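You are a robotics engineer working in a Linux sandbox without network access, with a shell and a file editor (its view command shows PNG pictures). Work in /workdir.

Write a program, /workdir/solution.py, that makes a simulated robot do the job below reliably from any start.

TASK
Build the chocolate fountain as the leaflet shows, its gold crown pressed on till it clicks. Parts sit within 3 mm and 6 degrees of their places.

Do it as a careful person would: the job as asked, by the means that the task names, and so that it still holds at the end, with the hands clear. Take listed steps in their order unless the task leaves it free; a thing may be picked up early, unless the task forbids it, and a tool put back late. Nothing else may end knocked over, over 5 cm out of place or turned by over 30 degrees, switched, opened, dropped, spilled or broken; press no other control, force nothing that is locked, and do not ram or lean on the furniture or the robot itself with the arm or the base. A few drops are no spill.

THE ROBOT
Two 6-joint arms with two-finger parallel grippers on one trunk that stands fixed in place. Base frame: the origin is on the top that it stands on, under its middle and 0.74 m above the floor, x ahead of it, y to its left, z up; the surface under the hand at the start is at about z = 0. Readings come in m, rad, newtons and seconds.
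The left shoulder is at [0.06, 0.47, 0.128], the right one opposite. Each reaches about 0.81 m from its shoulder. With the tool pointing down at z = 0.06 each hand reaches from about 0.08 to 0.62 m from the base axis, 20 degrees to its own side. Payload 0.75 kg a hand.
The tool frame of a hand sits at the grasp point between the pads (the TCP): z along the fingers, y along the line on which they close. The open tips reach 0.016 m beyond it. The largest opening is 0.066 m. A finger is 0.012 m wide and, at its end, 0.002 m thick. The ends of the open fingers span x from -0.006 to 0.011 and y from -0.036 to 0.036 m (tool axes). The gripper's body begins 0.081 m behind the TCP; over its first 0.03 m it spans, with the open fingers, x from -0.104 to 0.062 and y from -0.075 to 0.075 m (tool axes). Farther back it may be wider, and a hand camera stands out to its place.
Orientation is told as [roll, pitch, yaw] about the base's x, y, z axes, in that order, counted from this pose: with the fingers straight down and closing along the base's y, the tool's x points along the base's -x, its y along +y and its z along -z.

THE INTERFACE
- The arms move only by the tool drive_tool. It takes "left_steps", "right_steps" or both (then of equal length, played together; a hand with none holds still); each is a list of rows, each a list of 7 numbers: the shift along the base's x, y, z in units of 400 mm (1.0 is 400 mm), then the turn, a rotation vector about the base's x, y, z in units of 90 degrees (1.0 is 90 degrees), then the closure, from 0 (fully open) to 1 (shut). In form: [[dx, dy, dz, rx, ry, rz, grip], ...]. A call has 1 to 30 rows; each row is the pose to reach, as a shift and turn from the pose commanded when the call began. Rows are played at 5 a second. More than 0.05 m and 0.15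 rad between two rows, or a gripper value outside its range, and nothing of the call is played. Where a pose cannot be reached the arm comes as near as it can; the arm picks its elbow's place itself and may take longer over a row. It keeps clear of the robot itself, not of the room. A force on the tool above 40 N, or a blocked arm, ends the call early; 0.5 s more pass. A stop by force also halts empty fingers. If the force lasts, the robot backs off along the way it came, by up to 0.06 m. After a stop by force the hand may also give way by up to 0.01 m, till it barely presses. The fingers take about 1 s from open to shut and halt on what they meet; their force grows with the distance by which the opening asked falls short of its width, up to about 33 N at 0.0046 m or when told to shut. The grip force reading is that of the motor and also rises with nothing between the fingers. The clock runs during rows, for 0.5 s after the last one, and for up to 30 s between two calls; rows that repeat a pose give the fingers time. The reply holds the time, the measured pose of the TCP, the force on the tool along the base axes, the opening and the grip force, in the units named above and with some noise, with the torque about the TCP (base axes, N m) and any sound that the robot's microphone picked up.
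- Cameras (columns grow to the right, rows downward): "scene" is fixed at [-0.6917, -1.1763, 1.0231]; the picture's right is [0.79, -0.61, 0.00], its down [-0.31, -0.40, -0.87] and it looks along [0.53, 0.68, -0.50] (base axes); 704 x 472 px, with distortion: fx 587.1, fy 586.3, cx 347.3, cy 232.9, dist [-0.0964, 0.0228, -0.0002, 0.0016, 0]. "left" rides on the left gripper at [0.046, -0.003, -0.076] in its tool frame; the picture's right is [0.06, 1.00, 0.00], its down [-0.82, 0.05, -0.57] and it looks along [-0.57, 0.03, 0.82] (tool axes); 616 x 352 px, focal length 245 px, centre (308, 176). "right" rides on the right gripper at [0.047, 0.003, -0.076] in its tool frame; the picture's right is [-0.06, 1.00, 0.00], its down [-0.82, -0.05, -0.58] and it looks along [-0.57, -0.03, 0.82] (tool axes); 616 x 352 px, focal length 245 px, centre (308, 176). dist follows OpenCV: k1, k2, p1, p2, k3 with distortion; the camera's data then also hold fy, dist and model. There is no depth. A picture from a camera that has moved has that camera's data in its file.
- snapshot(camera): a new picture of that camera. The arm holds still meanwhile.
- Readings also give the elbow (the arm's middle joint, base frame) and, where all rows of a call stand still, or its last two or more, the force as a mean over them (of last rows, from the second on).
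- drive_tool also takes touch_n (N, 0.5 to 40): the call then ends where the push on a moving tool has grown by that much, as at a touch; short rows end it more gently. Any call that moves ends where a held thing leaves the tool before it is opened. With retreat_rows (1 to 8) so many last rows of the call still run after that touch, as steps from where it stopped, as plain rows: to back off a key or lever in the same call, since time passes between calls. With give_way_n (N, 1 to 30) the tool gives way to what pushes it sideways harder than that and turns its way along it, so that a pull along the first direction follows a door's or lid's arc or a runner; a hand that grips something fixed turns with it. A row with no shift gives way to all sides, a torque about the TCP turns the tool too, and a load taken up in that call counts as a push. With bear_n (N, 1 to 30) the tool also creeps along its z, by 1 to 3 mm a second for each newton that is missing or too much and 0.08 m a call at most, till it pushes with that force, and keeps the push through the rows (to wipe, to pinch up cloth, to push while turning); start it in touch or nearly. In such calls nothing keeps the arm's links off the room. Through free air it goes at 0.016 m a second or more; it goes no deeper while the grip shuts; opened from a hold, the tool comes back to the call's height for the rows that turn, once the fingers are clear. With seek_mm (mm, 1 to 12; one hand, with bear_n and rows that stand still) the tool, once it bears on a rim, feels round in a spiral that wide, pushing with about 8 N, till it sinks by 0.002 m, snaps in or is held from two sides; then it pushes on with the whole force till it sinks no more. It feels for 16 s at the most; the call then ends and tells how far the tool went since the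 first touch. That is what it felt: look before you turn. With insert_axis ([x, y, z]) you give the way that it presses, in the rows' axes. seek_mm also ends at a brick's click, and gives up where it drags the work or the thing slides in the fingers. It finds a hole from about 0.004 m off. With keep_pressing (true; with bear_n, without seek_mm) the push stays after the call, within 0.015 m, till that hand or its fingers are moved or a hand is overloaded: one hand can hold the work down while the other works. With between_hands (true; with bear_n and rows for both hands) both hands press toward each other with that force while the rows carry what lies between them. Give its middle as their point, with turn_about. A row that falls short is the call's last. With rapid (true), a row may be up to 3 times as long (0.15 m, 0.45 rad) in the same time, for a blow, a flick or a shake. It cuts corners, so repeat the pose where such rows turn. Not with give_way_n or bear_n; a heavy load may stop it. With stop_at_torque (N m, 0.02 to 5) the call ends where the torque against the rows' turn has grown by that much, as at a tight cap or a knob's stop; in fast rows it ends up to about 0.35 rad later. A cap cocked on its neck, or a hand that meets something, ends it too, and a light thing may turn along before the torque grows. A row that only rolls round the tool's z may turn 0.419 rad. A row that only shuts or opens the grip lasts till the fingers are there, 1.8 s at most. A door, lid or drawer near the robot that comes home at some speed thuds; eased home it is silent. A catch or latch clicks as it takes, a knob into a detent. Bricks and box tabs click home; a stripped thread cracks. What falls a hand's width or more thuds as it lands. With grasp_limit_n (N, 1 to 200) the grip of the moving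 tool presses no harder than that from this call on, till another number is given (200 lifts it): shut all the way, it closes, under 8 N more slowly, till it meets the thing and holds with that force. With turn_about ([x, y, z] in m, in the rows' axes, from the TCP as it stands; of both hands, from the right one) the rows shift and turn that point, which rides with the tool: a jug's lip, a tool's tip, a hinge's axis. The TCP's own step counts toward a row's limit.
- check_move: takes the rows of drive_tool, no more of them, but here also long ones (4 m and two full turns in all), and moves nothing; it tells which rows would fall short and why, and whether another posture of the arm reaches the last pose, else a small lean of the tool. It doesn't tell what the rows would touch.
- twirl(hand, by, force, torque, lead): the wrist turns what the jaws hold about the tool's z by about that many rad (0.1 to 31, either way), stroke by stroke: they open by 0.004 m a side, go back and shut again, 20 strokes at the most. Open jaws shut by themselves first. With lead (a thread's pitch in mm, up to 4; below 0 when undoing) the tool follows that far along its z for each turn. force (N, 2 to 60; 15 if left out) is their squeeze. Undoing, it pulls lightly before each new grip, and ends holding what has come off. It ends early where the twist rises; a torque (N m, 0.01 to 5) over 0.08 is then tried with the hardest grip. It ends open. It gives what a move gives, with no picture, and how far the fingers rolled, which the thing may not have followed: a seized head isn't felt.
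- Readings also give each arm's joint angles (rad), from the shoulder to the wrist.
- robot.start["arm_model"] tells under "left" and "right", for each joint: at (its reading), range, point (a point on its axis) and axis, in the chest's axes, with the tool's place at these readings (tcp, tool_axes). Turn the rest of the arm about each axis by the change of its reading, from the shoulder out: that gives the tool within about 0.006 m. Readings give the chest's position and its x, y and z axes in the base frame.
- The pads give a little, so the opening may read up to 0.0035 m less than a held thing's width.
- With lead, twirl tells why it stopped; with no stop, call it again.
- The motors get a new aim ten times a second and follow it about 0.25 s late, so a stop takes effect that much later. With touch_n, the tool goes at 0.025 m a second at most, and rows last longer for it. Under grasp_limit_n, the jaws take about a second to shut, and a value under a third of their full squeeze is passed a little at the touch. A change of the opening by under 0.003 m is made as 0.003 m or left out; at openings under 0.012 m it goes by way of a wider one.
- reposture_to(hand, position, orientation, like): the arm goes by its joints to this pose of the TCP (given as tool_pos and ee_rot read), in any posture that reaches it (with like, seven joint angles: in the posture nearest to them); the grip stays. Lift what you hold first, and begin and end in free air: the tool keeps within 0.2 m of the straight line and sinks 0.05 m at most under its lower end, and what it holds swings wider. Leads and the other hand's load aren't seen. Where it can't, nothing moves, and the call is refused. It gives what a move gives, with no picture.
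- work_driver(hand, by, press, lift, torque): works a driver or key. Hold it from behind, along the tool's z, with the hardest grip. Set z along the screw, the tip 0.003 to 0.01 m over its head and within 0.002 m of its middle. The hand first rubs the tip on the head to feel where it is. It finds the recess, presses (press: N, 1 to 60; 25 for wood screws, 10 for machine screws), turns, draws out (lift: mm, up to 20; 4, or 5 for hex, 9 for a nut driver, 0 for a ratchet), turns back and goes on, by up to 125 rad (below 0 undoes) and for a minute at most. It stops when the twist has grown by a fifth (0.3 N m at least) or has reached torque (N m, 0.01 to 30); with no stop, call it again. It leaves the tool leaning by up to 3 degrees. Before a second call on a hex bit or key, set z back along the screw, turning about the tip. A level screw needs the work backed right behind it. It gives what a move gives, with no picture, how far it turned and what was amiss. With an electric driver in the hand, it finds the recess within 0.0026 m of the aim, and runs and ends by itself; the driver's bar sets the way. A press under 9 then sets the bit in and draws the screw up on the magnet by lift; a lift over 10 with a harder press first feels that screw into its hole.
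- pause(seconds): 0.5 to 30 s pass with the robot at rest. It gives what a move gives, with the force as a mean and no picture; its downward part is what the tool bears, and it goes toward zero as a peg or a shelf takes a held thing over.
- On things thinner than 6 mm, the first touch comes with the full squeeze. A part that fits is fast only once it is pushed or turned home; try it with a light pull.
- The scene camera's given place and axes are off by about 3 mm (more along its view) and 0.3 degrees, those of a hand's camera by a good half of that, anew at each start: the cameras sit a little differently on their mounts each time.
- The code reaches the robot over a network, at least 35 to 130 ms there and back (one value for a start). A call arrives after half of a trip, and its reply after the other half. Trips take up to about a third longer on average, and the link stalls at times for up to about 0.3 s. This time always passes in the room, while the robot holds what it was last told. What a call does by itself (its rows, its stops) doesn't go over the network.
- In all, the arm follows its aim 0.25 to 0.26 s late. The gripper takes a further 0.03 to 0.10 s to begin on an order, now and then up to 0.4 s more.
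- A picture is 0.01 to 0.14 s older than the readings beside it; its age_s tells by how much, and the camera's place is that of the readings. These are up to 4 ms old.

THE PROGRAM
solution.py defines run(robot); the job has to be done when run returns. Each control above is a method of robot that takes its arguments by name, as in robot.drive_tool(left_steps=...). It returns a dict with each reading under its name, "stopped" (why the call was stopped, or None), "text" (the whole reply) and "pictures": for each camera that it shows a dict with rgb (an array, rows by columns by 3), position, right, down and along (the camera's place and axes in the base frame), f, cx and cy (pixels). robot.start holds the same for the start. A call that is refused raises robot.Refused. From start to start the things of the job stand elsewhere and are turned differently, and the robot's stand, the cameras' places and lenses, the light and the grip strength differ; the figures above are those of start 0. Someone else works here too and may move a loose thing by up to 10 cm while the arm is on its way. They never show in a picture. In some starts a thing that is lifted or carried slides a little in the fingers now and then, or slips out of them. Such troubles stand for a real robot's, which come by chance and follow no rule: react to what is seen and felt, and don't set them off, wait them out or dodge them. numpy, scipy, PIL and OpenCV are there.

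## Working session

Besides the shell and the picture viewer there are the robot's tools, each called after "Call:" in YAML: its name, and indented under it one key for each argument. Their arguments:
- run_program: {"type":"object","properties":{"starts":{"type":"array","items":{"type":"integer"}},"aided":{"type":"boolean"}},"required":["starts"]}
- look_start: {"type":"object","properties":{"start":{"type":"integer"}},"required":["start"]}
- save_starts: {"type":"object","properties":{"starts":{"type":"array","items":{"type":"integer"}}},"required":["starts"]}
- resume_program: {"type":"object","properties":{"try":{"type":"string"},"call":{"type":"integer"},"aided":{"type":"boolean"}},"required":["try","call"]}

Start 0 reads:
time_s: 0.0
left_tool_pos: [0.3299, 0.1299, 0.2749]
left_ee_rot: [0.011, 0.007, 0.0]
left_ft_force: [-0.2, -0.8, 0.4]
left_moment: [-0.02, -0.03, 0.04]
left_finger_gap: 0.0661
left_finger_force: 0.0
left_joint angles: [0.901, 0.307, 0.0, 0.998, 0.0, 1.85, 0.899]
left_elbow: [0.151, 0.3538, 0.3959]
right_tool_pos: [0.3079, -0.1756, 0.2422]
right_ee_rot: [-0.009, 0.007, 0.001]
right_ft_force: [0.6, -0.2, 1.0]
right_moment: [-0.04, 0.01, -0.04]
right_finger_gap: 0.0661
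right_finger_force: 0.0
right_joint angles: [0.871, 0.094, 0.0, 1.405, 0.0, 1.653, 0.869]
right_elbow: [0.1171, -0.4029, 0.4211]
chest position: [-0.0002, -0.0, 0.128]
chest axes: [[1.0, 0.0004, 0.0], [-0.0004, 1.0, 0.0], [0.0, 0.0, 1.0]]
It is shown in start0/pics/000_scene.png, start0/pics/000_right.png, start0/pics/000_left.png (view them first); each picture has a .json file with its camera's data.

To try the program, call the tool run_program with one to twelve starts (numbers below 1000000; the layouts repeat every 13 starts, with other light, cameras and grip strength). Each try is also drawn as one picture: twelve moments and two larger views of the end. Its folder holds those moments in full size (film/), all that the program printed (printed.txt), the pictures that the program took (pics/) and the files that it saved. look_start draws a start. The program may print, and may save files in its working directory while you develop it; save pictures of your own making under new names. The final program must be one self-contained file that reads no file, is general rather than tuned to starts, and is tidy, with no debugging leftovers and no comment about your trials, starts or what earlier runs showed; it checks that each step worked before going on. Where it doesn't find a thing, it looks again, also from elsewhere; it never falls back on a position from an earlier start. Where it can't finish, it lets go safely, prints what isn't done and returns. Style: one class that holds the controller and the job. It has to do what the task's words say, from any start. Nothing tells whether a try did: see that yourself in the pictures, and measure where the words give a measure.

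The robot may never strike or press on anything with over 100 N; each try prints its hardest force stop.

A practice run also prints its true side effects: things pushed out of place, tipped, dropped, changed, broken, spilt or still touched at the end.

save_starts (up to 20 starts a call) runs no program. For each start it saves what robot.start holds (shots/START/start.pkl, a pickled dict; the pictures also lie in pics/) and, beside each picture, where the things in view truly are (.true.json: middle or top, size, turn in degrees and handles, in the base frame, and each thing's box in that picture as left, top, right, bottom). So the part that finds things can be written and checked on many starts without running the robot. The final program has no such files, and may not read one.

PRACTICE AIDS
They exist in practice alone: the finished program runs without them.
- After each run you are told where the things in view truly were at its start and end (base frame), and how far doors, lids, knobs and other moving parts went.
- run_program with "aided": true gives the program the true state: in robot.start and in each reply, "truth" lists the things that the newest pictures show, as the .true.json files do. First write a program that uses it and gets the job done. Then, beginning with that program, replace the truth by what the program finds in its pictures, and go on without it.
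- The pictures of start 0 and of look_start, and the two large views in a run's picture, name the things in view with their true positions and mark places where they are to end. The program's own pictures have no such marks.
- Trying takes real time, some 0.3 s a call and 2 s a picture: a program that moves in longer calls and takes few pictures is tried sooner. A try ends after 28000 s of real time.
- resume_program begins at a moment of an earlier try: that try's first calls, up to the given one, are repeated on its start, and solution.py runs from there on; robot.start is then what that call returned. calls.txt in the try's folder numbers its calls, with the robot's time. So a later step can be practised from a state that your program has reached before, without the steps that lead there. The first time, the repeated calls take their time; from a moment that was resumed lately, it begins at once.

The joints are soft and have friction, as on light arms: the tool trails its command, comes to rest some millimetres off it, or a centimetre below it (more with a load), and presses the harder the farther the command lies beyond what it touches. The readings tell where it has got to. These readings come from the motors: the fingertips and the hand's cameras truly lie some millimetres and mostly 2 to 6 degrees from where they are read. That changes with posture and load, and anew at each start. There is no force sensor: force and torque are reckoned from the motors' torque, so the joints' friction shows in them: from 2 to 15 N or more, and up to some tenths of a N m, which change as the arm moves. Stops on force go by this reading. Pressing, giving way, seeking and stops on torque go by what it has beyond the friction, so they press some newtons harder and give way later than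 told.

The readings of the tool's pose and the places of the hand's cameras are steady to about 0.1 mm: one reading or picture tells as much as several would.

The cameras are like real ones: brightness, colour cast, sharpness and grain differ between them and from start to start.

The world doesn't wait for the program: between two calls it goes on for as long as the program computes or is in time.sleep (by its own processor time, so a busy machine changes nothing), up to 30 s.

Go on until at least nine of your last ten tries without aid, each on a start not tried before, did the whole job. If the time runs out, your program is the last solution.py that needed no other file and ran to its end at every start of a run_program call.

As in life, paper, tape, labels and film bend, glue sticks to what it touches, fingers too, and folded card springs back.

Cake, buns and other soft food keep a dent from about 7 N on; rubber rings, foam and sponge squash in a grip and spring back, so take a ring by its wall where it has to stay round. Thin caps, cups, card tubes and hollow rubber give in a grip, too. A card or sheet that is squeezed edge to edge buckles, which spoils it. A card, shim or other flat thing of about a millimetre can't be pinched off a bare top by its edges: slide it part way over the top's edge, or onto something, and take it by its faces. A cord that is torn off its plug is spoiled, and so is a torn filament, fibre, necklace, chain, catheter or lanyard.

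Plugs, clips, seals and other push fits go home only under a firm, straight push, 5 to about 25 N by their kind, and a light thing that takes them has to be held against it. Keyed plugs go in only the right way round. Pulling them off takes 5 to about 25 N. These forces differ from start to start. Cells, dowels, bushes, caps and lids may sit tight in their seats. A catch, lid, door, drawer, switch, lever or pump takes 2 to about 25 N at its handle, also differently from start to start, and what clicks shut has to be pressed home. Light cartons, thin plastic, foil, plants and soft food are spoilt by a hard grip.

```bash
cd /workdir; ls -laR . | head -50; cat start0/pics/*.json; nproc; python3 -V
```

```text
.:
total 16
drwxr-xr-x  4 agent agent 4096 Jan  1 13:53 .
drwxr-xr-x 22 root  root  4096 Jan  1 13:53 ..
drwxr-xr-x  2 agent agent 4096 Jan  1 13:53 pics
drwxr-xr-x  3 agent agent 4096 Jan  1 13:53 start0

./pics:
total 8
drwxr-xr-x 2 agent agent 4096 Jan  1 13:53 .
drwxr-xr-x 4 agent agent 4096 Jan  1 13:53 ..

./start0:
total 12
drwxr-xr-x 3 agent agent 4096 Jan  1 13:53 .
drwxr-xr-x 4 agent agent 4096 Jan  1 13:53 ..
drwxr-xr-x 2 agent agent 4096 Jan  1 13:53 pics

./start0/pics:
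total 1180
drwxr-xr-x 2 agent agent   4096 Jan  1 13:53 .
drwxr-xr-x 3 agent agent   4096 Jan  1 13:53 ..
-rw-r--r-- 1 agent agent    196 Jan  1  1970 000_left.json
-rw-r--r-- 1 agent agent 325924 Jan  1  1970 000_left.png
-rw-r--r-- 1 agent agent    201 Jan  1  1970 000_right.json
-rw-r--r-- 1 agent agent 276186 Jan  1  1970 000_right.png
-rw-r--r-- 1 agent agent    278 Jan  1  1970 000_scene.json
-rw-r--r-- 1 agent agent 577664 Jan  1  1970 000_scene.png
{"position": [0.2838, 0.1254, 0.3508], "right": [-0.0583, 0.9983, 0.0111], "down": [0.8206, 0.0416, 0.57], "along": [0.5685, 0.0424, -0.8216], "f": 245.1, "cx": 308.0, "cy": 176.0, "age_s": 0.045}{"position": [0.2621, -0.1718, 0.3191], "right": [0.0579, 0.9983, -0.0087], "down": [0.8204, -0.0425, 0.5702], "along": [0.5689, -0.0401, -0.8214], "f": 245.1, "cx": 308.0, "cy": 176.0, "age_s": 0.029}{"position": [-0.6917, -1.1763, 1.0231], "right": [0.791, -0.6118, 0.0], "down": [-0.3066, -0.3964, -0.8654], "along": [0.5294, 0.6845, -0.5012], "f": 587.1, "cx": 347.3, "cy": 232.9, "fy": 586.3, "dist": [-0.0964, 0.0228, -0.0002, 0.0016, 0], "model": "radial", "age_s": 0.075}2
Python 3.13.15
```

View /workdir/start0/pics/000_scene.png

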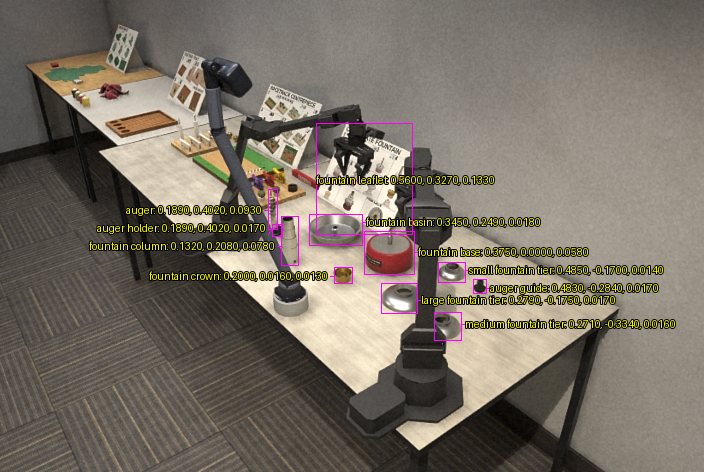

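View /workdir/start0/pics/000_right.png

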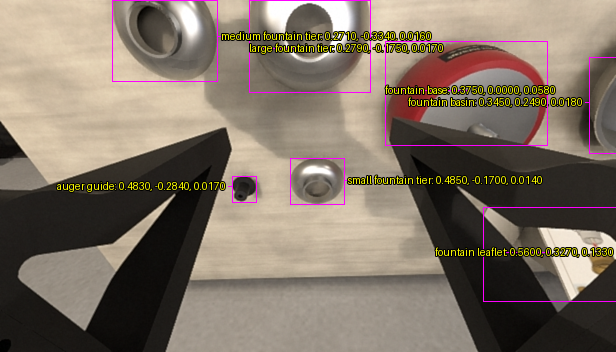

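View /workdir/start0/pics/000_left.png

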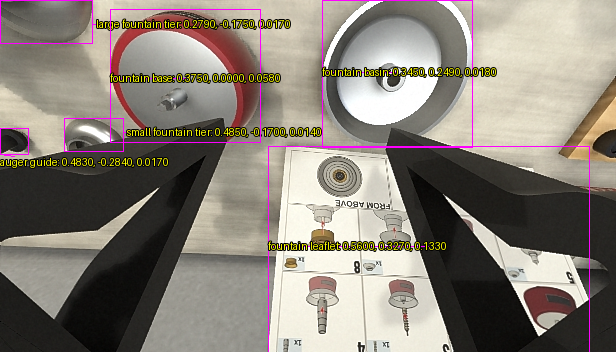

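Call:
save_starts:
  starts: [0,1,2,3,4,5,6,7,8,9,10,11,12]

```text
shots/0: start.pkl, pics/000_scene.true.json, pics/000_right.true.json, pics/000_left.true.json
shots/1: start.pkl, pics/000_scene.true.json, pics/000_right.true.json, pics/000_left.true.json
shots/2: start.pkl, pics/000_scene.true.json, pics/000_right.true.json, pics/000_left.true.json
shots/3: start.pkl, pics/000_scene.true.json, pics/000_right.true.json, pics/000_left.true.json
shots/4: start.pkl, pics/000_scene.true.json, pics/000_right.true.json, pics/000_left.true.json
shots/5: start.pkl, pics/000_scene.true.json, pics/000_right.true.json, pics/000_left.true.json
shots/6: start.pkl, pics/000_scene.true.json, pics/000_right.true.json, pics/000_left.true.json
shots/7: start.pkl, pics/000_scene.true.json, pics/000_right.true.json, pics/000_left.true.json
shots/8: start.pkl, pics/000_scene.true.json, pics/000_right.true.json, pics/000_left.true.json
shots/9: start.pkl, pics/000_scene.true.json, pics/000_right.true.json, pics/000_left.true.json
shots/10: start.pkl, pics/000_scene.true.json, pics/000_right.true.json, pics/000_left.true.json
shots/11: start.pkl, pics/000_scene.true.json, pics/000_right.true.json, pics/000_left.true.json
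shots/12: start.pkl, pics/000_scene.true.json, pics/000_right.true.json, pics/000_left.true.json
```

Call:
look_start:
  start: 1

```text
time_s: 0.0
left_tool_pos: [0.3375, 0.1093, 0.2415]
left_ee_rot: [0.009, 0.007, 0.0]
left_ft_force: [1.1, -0.9, 0.0]
left_moment: [-0.05, 0.01, -0.02]
left_finger_gap: 0.0659
left_finger_force: 0.1
left_joint angles: [0.915, 0.365, 0.0, 1.026, 0.0, 1.765, 0.915]
left_elbow: [0.159, 0.3409, 0.3869]
right_tool_pos: [0.3081, -0.1748, 0.2672]
right_ee_rot: [-0.009, 0.005, 0.0]
right_ft_force: [-0.4, -0.1, 0.2]
right_moment: [0.05, 0.0, 0.03]
right_finger_gap: 0.0659
right_finger_force: 0.0
right_joint angles: [0.873, 0.108, 0.0, 1.306, -0.002, 1.738, 0.873]
right_elbow: [0.119, -0.4, 0.42]
chest position: [0.0, -0.0001, 0.1279]
chest axes: [[1.0, 0.0, 0.0], [0.0, 1.0, 0.0], [0.0, 0.0, 1.0]]
pictures: runs/002_start1/pics/000_scene.png, runs/002_start1/pics/000_right.png, runs/002_start1/pics/000_left.png
```

```bash
cd /workdir; cat shots/0/pics/000_scene.true.json; echo; python3 -c "
import pickle,pprint
d=pickle.load(open('shots/0/start.pkl','rb'))
for k,v in d.items():
    if k=='pictures':
        for c,p in v.items(): print(c,{a:(b.shape if a=='rgb' else b) for a,b in p.items()})
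    else: pprint.pprint((k,v),width=200)
"; pip list 2>/dev/null
```

```text
{"time_s": 0.0, "things": [{"name": "fountain basin", "centre": [0.345, 0.249, 0.018], "size": [0.182, 0.182, 0.035], "yaw": -85.0, "tilt": 0, "foot_top_z": [0.0, 0.035], "box": [309, 214, 362, 245]}, {"name": "auger", "centre": [0.189, 0.402, 0.093], "size": [0.027, 0.027, 0.145], "yaw": -88.0, "tilt": 0, "foot_top_z": [0.02, 0.165], "box": [268, 189, 277, 229]}, {"name": "fountain column", "centre": [0.132, 0.208, 0.078], "size": [0.053, 0.053, 0.155], "yaw": 180.0, "tilt": 0, "foot_top_z": [0.0, 0.155], "box": [281, 216, 298, 265]}, {"name": "large fountain tier", "centre": [0.279, -0.175, 0.017], "size": [0.136, 0.136, 0.034], "yaw": -81.0, "tilt": 0, "foot_top_z": [0.0, 0.034], "box": [381, 283, 417, 313]}, {"name": "medium fountain tier", "centre": [0.271, -0.334, 0.016], "size": [0.11, 0.11, 0.031], "yaw": 89.0, "tilt": 0, "foot_top_z": [0.0, 0.031], "box": [434, 312, 461, 340]}, {"name": "small fountain tier", "centre": [0.485, -0.17, 0.014], "size": [0.086, 0.086, 0.028], "yaw": -71.0, "tilt": 0, "foot_top_z": [0.0, 0.028], "box": [438, 262, 465, 282]}, {"name": "auger guide", "centre": [0.483, -0.284, 0.017], "size": [0.037, 0.037, 0.034], "yaw": -136.0, "tilt": 0, "foot_top_z": [0.0, 0.034], "box": [473, 279, 486, 293]}, {"name": "fountain crown", "centre": [0.2, 0.016, 0.013], "size": [0.058, 0.058, 0.026], "yaw": 160.0, "tilt": 0, "foot_top_z": [0.0, 0.026], "box": [334, 267, 352, 283]}, {"name": "fountain base", "centre": [0.375, 0.0, 0.058], "size": [0.16, 0.16, 0.115], "yaw": -90.0, "tilt": 0, "foot_top_z": [0.0, 0.115], "box": [364, 231, 414, 274]}, {"name": "fountain leaflet", "centre": [0.56, 0.327, 0.133], "size": [0.42, 0.193, 0.265], "yaw": -91.0, "tilt": 0, "foot_top_z":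 [0.0, 0.265], "box": [316, 123, 412, 234]}, {"name": "auger holder", "centre": [0.189, 0.402, 0.017], "size": [0.072, 0.072, 0.033], "yaw": -88.0, "tilt": 0, "foot_top_z": [0.0, 0.033], "box": [272, 224, 282, 236]}]}
('stopped', None)
('text',
 'time_s: 0.0\n'
 'left_tool_pos: [0.3299, 0.1299, 0.2749]\n'
 'left_ee_rot: [0.011, 0.007, 0.0]\n'
 'left_ft_force: [-0.2, -0.8, 0.4]\n'
 'left_moment: [-0.02, -0.03, 0.04]\n'
 'left_finger_gap: 0.0661\n'
 'left_finger_force: 0.0\n'
 'left_joint angles: [0.901, 0.307, 0.0, 0.998, 0.0, 1.85, 0.899]\n'
 'left_elbow: [0.151, 0.3538, 0.3959]\n'
 'right_tool_pos: [0.3079, -0.1756, 0.2422]\n'
 'right_ee_rot: [-0.009, 0.007, 0.001]\n'
 'right_ft_force: [0.6, -0.2, 1.0]\n'
 'right_moment: [-0.04, 0.01, -0.04]\n'
 'right_finger_gap: 0.0661\n'
 'right_finger_force: 0.0\n'
 'right_joint angles: [0.871, 0.094, 0.0, 1.405, 0.0, 1.653, 0.869]\n'
 'right_elbow: [0.1171, -0.4029, 0.4211]\n'
 'chest position: [-0.0002, -0.0, 0.128]\n'
 'chest axes: [[1.0, 0.0004, 0.0], [-0.0004, 1.0, 0.0], [0.0, 0.0, 1.0]]')
('time_s', 0.0)
('left_tool_pos', [0.3299, 0.1299, 0.2749])
('left_ee_rot', [0.011, 0.007, 0.0])
('left_ft_force', [-0.2, -0.8, 0.4])
('left_moment', [-0.02, -0.03, 0.04])
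('left_finger_gap', 0.0661)
('left_finger_force', 0.0)
('left_joint angles', [0.901, 0.307, 0.0, 0.998, 0.0, 1.85, 0.899])
('left_elbow', [0.151, 0.3538, 0.3959])
('right_tool_pos', [0.3079, -0.1756, 0.2422])
('right_ee_rot', [-0.009, 0.007, 0.001])
('right_ft_force', [0.6, -0.2, 1.0])
('right_moment', [-0.04, 0.01, -0.04])
('right_finger_gap', 0.0661)
('right_finger_force', 0.0)
('right_joint angles', [0.871, 0.094, 0.0, 1.405, 0.0, 1.653, 0.869])
('right_elbow', [0.1171, -0.4029, 0.4211])
('chest position', [-0.0002, -0.0, 0.128])
('chest axes', [[1.0, 0.0004, 0.0], [-0.0004, 1.0, 0.0], [0.0, 0.0, 1.0]])
scene {'position': array([-0.6917, -1.1763,  1.0231]), 'right': array([ 0.791 , -0.6118,  0.    ]), 'down': array([-0.3066, -0.3964, -0.8654]), 'along': array([ 0.5294,  0.6845, -0.5012]), 'f': 587.1, 'cx': 347.3, 'cy': 232.9, 'fy': 586.3, 'dist': array([-0.0964,  0.0228, -0.0002,  0.0016,  0.    ]), 'model': 'radial', 'age_s': 0.075, 'rgb': (472, 704, 3)}
right {'position': array([ 0.2621, -0.1718,  0.3191]), 'right': array([ 0.0579,  0.9983, -0.0087]), 'down': array([ 0.8204, -0.0425,  0.5702]), 'along': array([ 0.5689, -0.0401, -0.8214]), 'f': 245.1, 'cx': 308.0, 'cy': 176.0, 'age_s': 0.029, 'rgb': (352, 616, 3)}
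left {'position': array([0.2838, 0.1254, 0.3508]), 'right': array([-0.0583,  0.9983,  0.0111]), 'down': array([0.8206, 0.0416, 0.57  ]), 'along': array([ 0.5685,  0.0424, -0.8216]), 'f': 245.1, 'cx': 308.0, 'cy': 176.0, 'age_s': 0.045, 'rgb': (352, 616, 3)}
('arm_model',
 {'left': {'at': [0.90059, 0.30718, 0.0, 0.99868, 0.0, 1.84918, 0.89902],
           'axis': [[0.0, 0.0, -1.0], [0.7837, 0.6212, 0.0], [0.0, 0.0, 0.0], [0.7837, 0.6212, 0.0], [-0.5995, 0.7563, -0.2619], [0.7837, 0.6212, 0.0], [0.0084, -0.0105, 0.9999]],
           'point': [[0.06, 0.47, -0.048], [0.06, 0.47, 0.0], [0.06, 0.47, 0.0], [0.1516, 0.3544, 0.268], [0.2715, 0.2032, 0.3204], [0.3314, 0.1275, 0.3466], [0.3306, 0.1286, 0.2418]],
           'range': [[-3.05433, 3.05433], [-1.81514, 1.22173], [0.0, 0.0], [0.03491, 3.10669], [-3.05433, 3.05433], [-1.8326, 2.19911], [-3.05433, 3.05433]],
           'slides': [False, False, False, False, False, False, False],
           'tcp': [0.3299, 0.1296, 0.1468],
           'tool_axes': [[-1.0, 0.0008, 0.0076], [0.0009, 0.9999, 0.0105], [-0.0076, 0.0105, -0.9999]]},
  'right': {'at': [0.87144, 0.09495, 0.0, 1.40569, 0.00017, 1.6523, 0.86848],
            'axis': [[0.0, 0.0, 1.0], [-0.7652, 0.6437, 0.0], [0.0, 0.0, 0.0], [-0.7652, 0.6437, 0.0], [0.6422, 0.7634, 0.07], [-0.7653, 0.6437, 0.0002], [-0.0076, -0.0086, -0.9999]],
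            'point': [[0.06, -0.47, -0.048], [0.06, -0.47, 0.0], [0.06, -0.47, 0.0], [0.1165, -0.4029, 0.293], [0.2449, -0.2502, 0.307], [0.3091, -0.1739, 0.314], [0.3083, -0.1748, 0.2093]],
            'range': [[-3.05433, 3.05433], [-1.81514, 1.22173], [0.0, 0.0], [0.03491, 3.10669], [-3.05433, 3.05433], [-1.8326, 2.19911], [-3.05433, 3.05433]],
            'slides': [False, False, False, False, False, False, False],
            'tcp': [0.3077, -0.1756, 0.1143],
            'tool_axes': [[-1.0, -0.0021, 0.0068], [-0.0021, 1.0, -0.0086], [-0.0068, -0.0086, -0.9999]]}})
```

View /workdir/runs/002_start1/pics/000_scene.png

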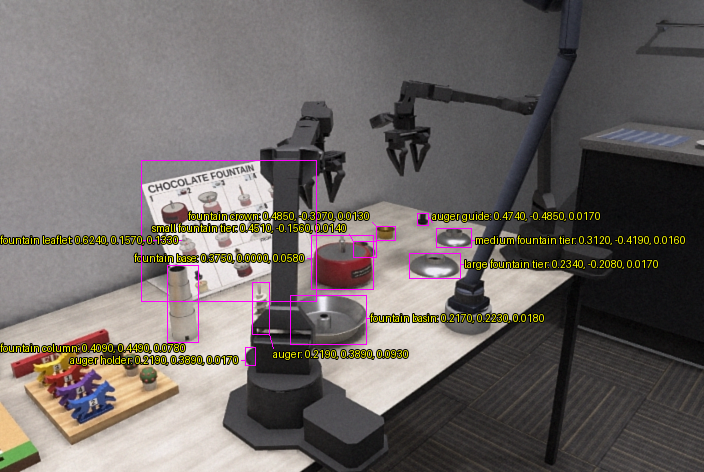

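```bash
cd /workdir; mkdir -p tmp; cat > tmp/ov.py <<'E'
import pickle,json,numpy as np,cv2
ims=[]
for s in range(13):
    d=pickle.load(open(f'shots/{s}/start.pkl','rb'))
    p=d['pictures']['scene']
    print(s,p['position'],p['f'],p['rgb'].shape,p.get('dist'),d['left_tool_pos'],d['right_tool_pos'],d['pictures']['left']['rgb'].shape,d['pictures']['left']['f'], d['pictures']['left'].get('dist'), d['arm_model']['left']['point'][1],d['chest position'])
    T={}
    for c in ['scene','left','right']:
        for t in json.load(open(f'shots/{s}/pics/000_{c}.true.json'))['things']: T[t['name']]=t
    for n,t in sorted(T.items()): print('    ',n,t['centre'],t['size'],t['yaw'])
    ims.append(cv2.resize(p['rgb'],(704,472)))
ims+= [np.zeros_like(ims[0])]*3
for k in range(2):
    g=np.vstack([np.hstack(ims[k*8+i*2:k*8+i*2+2]) for i in range(4)])
    cv2.imwrite(f'tmp/ov{k}.png',g[...,::-1])
E
python3 tmp/ov.py
```

```text
0 [-0.6917 -1.1763  1.0231] 587.1 (472, 704, 3) [-0.0964  0.0228 -0.0002  0.0016  0.    ] [0.3299, 0.1299, 0.2749] [0.3079, -0.1756, 0.2422] (352, 616, 3) 245.1 None [0.06, 0.47, 0.0] [-0.0002, -0.0, 0.128]
     auger [0.189, 0.402, 0.093] [0.027, 0.027, 0.145] -88.0
     auger guide [0.483, -0.284, 0.017] [0.037, 0.037, 0.034] -136.0
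     auger holder [0.189, 0.402, 0.017] [0.072, 0.072, 0.033] -88.0
     fountain base [0.375, 0.0, 0.058] [0.16, 0.16, 0.115] -90.0
     fountain basin [0.345, 0.249, 0.018] [0.182, 0.182, 0.035] -85.0
     fountain column [0.132, 0.208, 0.078] [0.053, 0.053, 0.155] 180.0
     fountain crown [0.2, 0.016, 0.013] [0.058, 0.058, 0.026] 160.0
     fountain leaflet [0.56, 0.327, 0.133] [0.42, 0.193, 0.265] -91.0
     large fountain tier [0.279, -0.175, 0.017] [0.136, 0.136, 0.034] -81.0
     medium fountain tier [0.271, -0.334, 0.016] [0.11, 0.11, 0.031] 89.0
     small fountain tier [0.485, -0.17, 0.014] [0.086, 0.086, 0.028] -71.0
1 [-0.584   1.0035  0.6157] 587.1 (472, 704, 3) [-0.0964  0.0228 -0.0002  0.0016  0.    ] [0.3375, 0.1093, 0.2415] [0.3081, -0.1748, 0.2672] (352, 616, 3) 245.1 None [0.06, 0.47, 0.0] [0.0, -0.0001, 0.1279]
     auger [0.219, 0.389, 0.093] [0.027, 0.027, 0.145] -93.0
     auger guide [0.474, -0.485, 0.017] [0.037, 0.037, 0.034] -7.0
     auger holder [0.219, 0.389, 0.017] [0.072, 0.072, 0.033] -93.0
     fountain base [0.375, 0.0, 0.058] [0.16, 0.16, 0.115] -90.0
     fountain basin [0.217, 0.223, 0.018] [0.182, 0.182, 0.035] -105.0
     fountain column [0.409, 0.449, 0.078] [0.053, 0.053, 0.155] 158.0
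     fountain crown [0.485, -0.307, 0.013] [0.058, 0.058, 0.026] -177.0
     fountain leaflet [0.624, 0.157, 0.133] [0.42, 0.193, 0.265] -92.0
     large fountain tier [0.234, -0.208, 0.017] [0.136, 0.136, 0.034] 36.0
     medium fountain tier [0.312, -0.419, 0.016] [0.11, 0.11, 0.031] 34.0
     small fountain tier [0.451, -0.156, 0.014] [0.086, 0.086, 0.028] -176.0
2 [-0.3142  0.9268  0.9156] 587.1 (472, 704, 3) [-0.0964  0.0228 -0.0002  0.0016  0.    ] [0.351, 0.0499, 0.2403] [0.337, -0.2477, 0.2755] (352, 616, 3) 245.1 None [0.06, 0.47, 0.0] [0.0001, -0.0001, 0.128]
     auger [0.175, 0.282, 0.093] [0.027, 0.027, 0.145] -86.0
     auger guide [0.622, -0.156, 0.017] [0.037, 0.037, 0.034] -85.0
     auger holder [0.175, 0.282, 0.017] [0.072, 0.072, 0.033] -86.0
     fountain base [0.375, -0.1, 0.058] [0.16, 0.16, 0.115] -90.0
     fountain basin [0.17, 0.083, 0.018] [0.182, 0.182, 0.035] 175.0
     fountain column [0.358, 0.35, 0.078] [0.053, 0.053, 0.155] -17.0
     fountain crown [0.154, -0.142, 0.013] [0.058, 0.058, 0.026] -48.0
     fountain leaflet [0.56, 0.221, 0.133] [0.42, 0.193, 0.265] -90.0
     large fountain tier [0.246, -0.38, 0.017] [0.136, 0.136, 0.034] -91.0
     medium fountain tier [0.489, -0.549, 0.016] [0.11, 0.11, 0.031] -26.0
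     small fountain tier [0.448, -0.329, 0.014] [0.086, 0.086, 0.028] 139.0
3 [-0.8525  1.633   1.3972] 587.1 (472, 704, 3) [-0.0964  0.0228 -0.0002  0.0016  0.    ] [0.3235, 0.1458, 0.2856] [0.3314, -0.1257, 0.2641] (352, 616, 3) 245.1 None [0.06, 0.47, 0.0] [0.0001, -0.0002, 0.128]
     auger [0.123, 0.263, 0.093] [0.027, 0.027, 0.145] -81.0
     auger guide [0.518, -0.28, 0.017] [0.037, 0.037, 0.034] -113.0
     auger holder [0.123, 0.263, 0.017] [0.072, 0.072, 0.033] -81.0
     fountain base [0.275, 0.0, 0.058] [0.16, 0.16, 0.115] -90.0
     fountain basin [0.292, 0.222, 0.018] [0.182, 0.182, 0.035] 93.0
     fountain column [0.375, 0.506, 0.078] [0.053, 0.053, 0.155] -112.0
     fountain crown [0.482, -0.403, 0.013] [0.058, 0.058, 0.026] 120.0
     fountain leaflet [0.533, 0.239, 0.133] [0.42, 0.193, 0.265] -88.0
     large fountain tier [0.229, -0.192, 0.017] [0.136, 0.136, 0.034] -88.0
     medium fountain tier [0.221, -0.379, 0.016] [0.11, 0.11, 0.031] 48.0
     small fountain tier [0.387, -0.177, 0.014] [0.086, 0.086, 0.028] 56.0
4 [-0.4348  0.7702  1.0188] 587.1 (472, 704, 3) [-0.0964  0.0228 -0.0002  0.0016  0.    ] [0.2764, 0.0877, 0.2752] [0.3248, -0.1406, 0.2413] (352, 616, 3) 245.1 None [0.06, 0.47, 0.0] [0.0002, -0.0001, 0.1281]
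     auger [0.294, 0.444, 0.093] [0.027, 0.027, 0.145] -119.0
     auger guide [0.274, -0.481, 0.017] [0.037, 0.037, 0.034] -113.0
     auger holder [0.294, 0.444, 0.017] [0.072, 0.072, 0.033] -119.0
     fountain base [0.325, 0.05, 0.058] [0.16, 0.16, 0.115] -90.0
     fountain basin [0.224, 0.26, 0.018] [0.182, 0.182, 0.035] 179.0
     fountain column [0.377, 0.276, 0.078] [0.053, 0.053, 0.155] -116.0
     fountain crown [0.306, -0.161, 0.013] [0.058, 0.058, 0.026] 135.0
     fountain leaflet [0.561, 0.252, 0.133] [0.42, 0.193, 0.265] -92.0
     large fountain tier [0.151, -0.063, 0.017] [0.136, 0.136, 0.034] -97.0
     medium fountain tier [0.14, -0.235, 0.016] [0.11, 0.11, 0.031] -153.0
     small fountain tier [0.513, -0.079, 0.014] [0.086, 0.086, 0.028] 97.0
5 [-0.9066  1.3142  1.4428] 587.1 (472, 704, 3) [-0.0964  0.0228 -0.0002  0.0016  0.    ] [0.2888, 0.0294, 0.2652] [0.283, -0.2126, 0.2985] (352, 616, 3) 245.1 None [0.06, 0.47, 0.0] [0.0001, -0.0002, 0.1279]
     auger [0.325, 0.356, 0.093] [0.027, 0.027, 0.145] -112.0
     auger guide [0.573, -0.125, 0.017] [0.037, 0.037, 0.034] 109.0
     auger holder [0.325, 0.356, 0.017] [0.072, 0.072, 0.033] -112.0
     fountain base [0.375, -0.05, 0.058] [0.16, 0.16, 0.115] -90.0
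     fountain basin [0.387, 0.178, 0.018] [0.182, 0.182, 0.035] 179.0
     fountain column [0.194, 0.11, 0.078] [0.053, 0.053, 0.155] -81.0
     fountain crown [0.443, -0.206, 0.013] [0.058, 0.058, 0.026] 51.0
     fountain leaflet [0.631, 0.173, 0.133] [0.42, 0.193, 0.265] -91.0
     large fountain tier [0.272, -0.233, 0.017] [0.136, 0.136, 0.034] 173.0
     medium fountain tier [0.222, -0.468, 0.016] [0.11, 0.11, 0.031] -167.0
     small fountain tier [0.48, -0.401, 0.014] [0.086, 0.086, 0.028] -2.0
6 [-0.1861  0.7561  1.1909] 587.1 (472, 704, 3) [-0.0964  0.0228 -0.0002  0.0016  0.    ] [0.289, 0.0296, 0.2719] [0.2914, -0.3, 0.3423] (352, 616, 3) 245.1 None [0.06, 0.47, 0.0] [0.0002, 0.0, 0.128]
     auger [0.205, 0.294, 0.093] [0.027, 0.027, 0.145] -123.0
     auger guide [0.236, -0.332, 0.017] [0.037, 0.037, 0.034] 177.0
     auger holder [0.205, 0.294, 0.017] [0.072, 0.072, 0.033] -123.0
     fountain base [0.375, -0.1, 0.058] [0.16, 0.16, 0.115] -90.0
     fountain basin [0.169, 0.098, 0.018] [0.182, 0.182, 0.035] -79.0
     fountain column [0.383, 0.339, 0.078] [0.053, 0.053, 0.155] -41.0
     fountain crown [0.5, -0.39, 0.013] [0.058, 0.058, 0.026] 6.0
     fountain leaflet [0.594, 0.055, 0.133] [0.42, 0.193, 0.265] -93.0
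     large fountain tier [0.095, -0.179, 0.017] [0.136, 0.136, 0.034] 82.0
     medium fountain tier [0.41, -0.536, 0.016] [0.11, 0.11, 0.031] 57.0
     small fountain tier [0.449, -0.268, 0.014] [0.086, 0.086, 0.028] 173.0
7 [-0.2196 -0.5876  0.8903] 463.4 (472, 704, 3) [-0.0964  0.0228 -0.0002  0.0016  0.    ] [0.3345, 0.117, 0.2417] [0.3115, -0.1692, 0.2775] (352, 616, 3) 245.1 None [0.06, 0.47, 0.0] [0.0, 0.0, 0.1281]
     auger [0.236, 0.399, 0.093] [0.027, 0.027, 0.145] -60.0
     auger guide [0.572, -0.362, 0.017] [0.037, 0.037, 0.034] 146.0
     auger holder [0.236, 0.399, 0.017] [0.072, 0.072, 0.033] -60.0
     fountain base [0.375, 0.0, 0.058] [0.16, 0.16, 0.115] -90.0
     fountain basin [0.312, 0.203, 0.018] [0.182, 0.182, 0.035] -6.0
     fountain column [0.388, 0.398, 0.078] [0.053, 0.053, 0.155] 93.0
     fountain crown [0.438, -0.204, 0.013] [0.058, 0.058, 0.026] -161.0
     fountain leaflet [0.606, 0.107, 0.133] [0.42, 0.193, 0.265] -90.0
     large fountain tier [0.288, -0.178, 0.017] [0.136, 0.136, 0.034] 93.0
     medium fountain tier [0.106, -0.274, 0.016] [0.11, 0.11, 0.031] -49.0
     small fountain tier [0.553, -0.232, 0.014] [0.086, 0.086, 0.028] -13.0
8 [0.122  0.7934 0.7673] 460.2 (472, 704, 3) [-0.0964  0.0228 -0.0002  0.0016  0.    ] [0.3145, 0.1638, 0.2422] [0.342, -0.0945, 0.2413] (352, 616, 3) 245.1 None [0.06, 0.47, 0.0] [-0.0, 0.0, 0.128]
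     auger [0.341, 0.49, 0.093] [0.027, 0.027, 0.145] -101.0
     auger guide [0.347, -0.12, 0.017] [0.037, 0.037, 0.034] -127.0
     auger holder [0.341, 0.49, 0.017] [0.072, 0.072, 0.033] -101.0
     fountain base [0.325, 0.05, 0.058] [0.16, 0.16, 0.115] -90.0
     fountain basin [0.242, 0.292, 0.018] [0.182, 0.182, 0.035] -74.0
     fountain column [0.412, 0.324, 0.078] [0.053, 0.053, 0.155] 123.0
     fountain crown [0.533, -0.28, 0.013] [0.058, 0.058, 0.026] 76.0
     fountain leaflet [0.577, 0.23, 0.133] [0.42, 0.193, 0.265] -92.0
     medium fountain tier [0.293, -0.391, 0.016] [0.11, 0.11, 0.031] -43.0
     small fountain tier [0.507, -0.103, 0.014] [0.086, 0.086, 0.028] -141.0
9 [-0.0403  0.7006  1.2715] 587.1 (472, 704, 3) [-0.0964  0.0228 -0.0002  0.0016  0.    ] [0.3049, 0.1819, 0.2713] [0.3333, -0.1192, 0.2419] (352, 616, 3) 245.1 None [0.06, 0.47, 0.0] [-0.0, -0.0001, 0.1279]
     auger [0.307, 0.472, 0.093] [0.027, 0.027, 0.145] -58.0
     auger guide [0.489, -0.289, 0.017] [0.037, 0.037, 0.034] -47.0
     auger holder [0.307, 0.472, 0.017] [0.072, 0.072, 0.033] -58.0
     fountain base [0.375, 0.05, 0.058] [0.16, 0.16, 0.115] -90.0
     fountain basin [0.364, 0.268, 0.018] [0.182, 0.182, 0.035] -76.0
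     fountain column [0.458, 0.474, 0.078] [0.053, 0.053, 0.155] -132.0
     fountain crown [0.528, -0.013, 0.013] [0.058, 0.058, 0.026] -176.0
     fountain leaflet [0.616, 0.269, 0.133] [0.42, 0.193, 0.265] -89.0
     large fountain tier [0.336, -0.17, 0.017] [0.136, 0.136, 0.034] -85.0
     medium fountain tier [0.285, -0.377, 0.016] [0.11, 0.11, 0.031] -146.0
     small fountain tier [0.548, -0.162, 0.014] [0.086, 0.086, 0.028] 91.0
10 [0.0503 0.5294 0.9301] 476.6 (472, 704, 3) [-0.0964  0.0228 -0.0002  0.0016  0.    ] [0.3483, 0.0652, 0.24] [0.3566, -0.219, 0.2426] (352, 616, 3) 245.1 None [0.06, 0.47, 0.0] [-0.0001, -0.0, 0.1279]
     auger [0.258, 0.406, 0.093] [0.027, 0.027, 0.145] -91.0
     auger guide [0.322, -0.501, 0.017] [0.037, 0.037, 0.034] 93.0
     auger holder [0.258, 0.406, 0.017] [0.072, 0.072, 0.033] -91.0
     fountain base [0.375, 0.0, 0.058] [0.16, 0.16, 0.115] -90.0
     fountain basin [0.359, 0.203, 0.018] [0.182, 0.182, 0.035] 78.0
     fountain column [0.388, 0.39, 0.078] [0.053, 0.053, 0.155] -84.0
     fountain crown [0.544, -0.377, 0.013] [0.058, 0.058, 0.026] -30.0
     fountain leaflet [0.627, 0.219, 0.133] [0.42, 0.193, 0.265] -88.0
     large fountain tier [0.179, -0.115, 0.017] [0.136, 0.136, 0.034] -48.0
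     medium fountain tier [0.218, -0.321, 0.016] [0.11, 0.11, 0.031] 30.0
     small fountain tier [0.399, -0.215, 0.014] [0.086, 0.086, 0.028] 3.0
11 [-0.447   0.8133  0.9351] 587.1 (472, 704, 3) [-0.0964  0.0228 -0.0002  0.0016  0.    ] [0.3291, 0.1335, 0.2809] [0.3102, -0.172, 0.2738] (352, 616, 3) 245.1 None [0.06, 0.47, 0.0] [0.0001, -0.0001, 0.128]
     auger [0.211, 0.394, 0.093] [0.027, 0.027, 0.145] -109.0
     auger guide [0.134, -0.223, 0.017] [0.037, 0.037, 0.034] -58.0
     auger holder [0.211, 0.394, 0.017] [0.072, 0.072, 0.033] -109.0
     fountain base [0.375, 0.0, 0.058] [0.16, 0.16, 0.115] -90.0
     fountain basin [0.355, 0.214, 0.018] [0.182, 0.182, 0.035] -169.0
     fountain column [0.421, 0.372, 0.078] [0.053, 0.053, 0.155] -99.0
     fountain crown [0.529, -0.105, 0.013] [0.058, 0.058, 0.026] -172.0
     fountain leaflet [0.617, 0.227, 0.133] [0.42, 0.193, 0.265] -94.0
     large fountain tier [0.371, -0.245, 0.017] [0.136, 0.136, 0.034] -85.0
     medium fountain tier [0.399, -0.457, 0.016] [0.11, 0.11, 0.031] 7.0
     small fountain tier [0.573, -0.225, 0.014] [0.086, 0.086, 0.028] -158.0
12 [-0.3087 -0.5462  0.9068] 512.6 (472, 704, 3) [-0.0964  0.0228 -0.0002  0.0016  0.    ] [0.3349, 0.1161, 0.2416] [0.3152, -0.1617, 0.242] (352, 616, 3) 245.1 None [0.06, 0.47, 0.0] [0.0001, -0.0001, 0.1281]
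     auger [0.301, 0.483, 0.093] [0.027, 0.027, 0.145] -95.0
     auger guide [0.168, -0.381, 0.017] [0.037, 0.037, 0.034] -130.0
     auger holder [0.301, 0.483, 0.017] [0.072, 0.072, 0.033] -95.0
     fountain base [0.325, 0.05, 0.058] [0.16, 0.16, 0.115] -90.0
     fountain basin [0.206, 0.284, 0.018] [0.182, 0.182, 0.035] 14.0
     fountain column [0.398, 0.372, 0.078] [0.053, 0.053, 0.155] -65.0
     fountain crown [0.318, -0.291, 0.013] [0.058, 0.058, 0.026] 130.0
     fountain leaflet [0.555, 0.272, 0.133] [0.42, 0.193, 0.265] -90.0
     large fountain tier [0.255, -0.143, 0.017] [0.136, 0.136, 0.034] -77.0
     medium fountain tier [0.549, -0.395, 0.016] [0.11, 0.11, 0.031] 27.0
     small fountain tier [0.43, -0.149, 0.014] [0.086, 0.086, 0.028] 75.0
```

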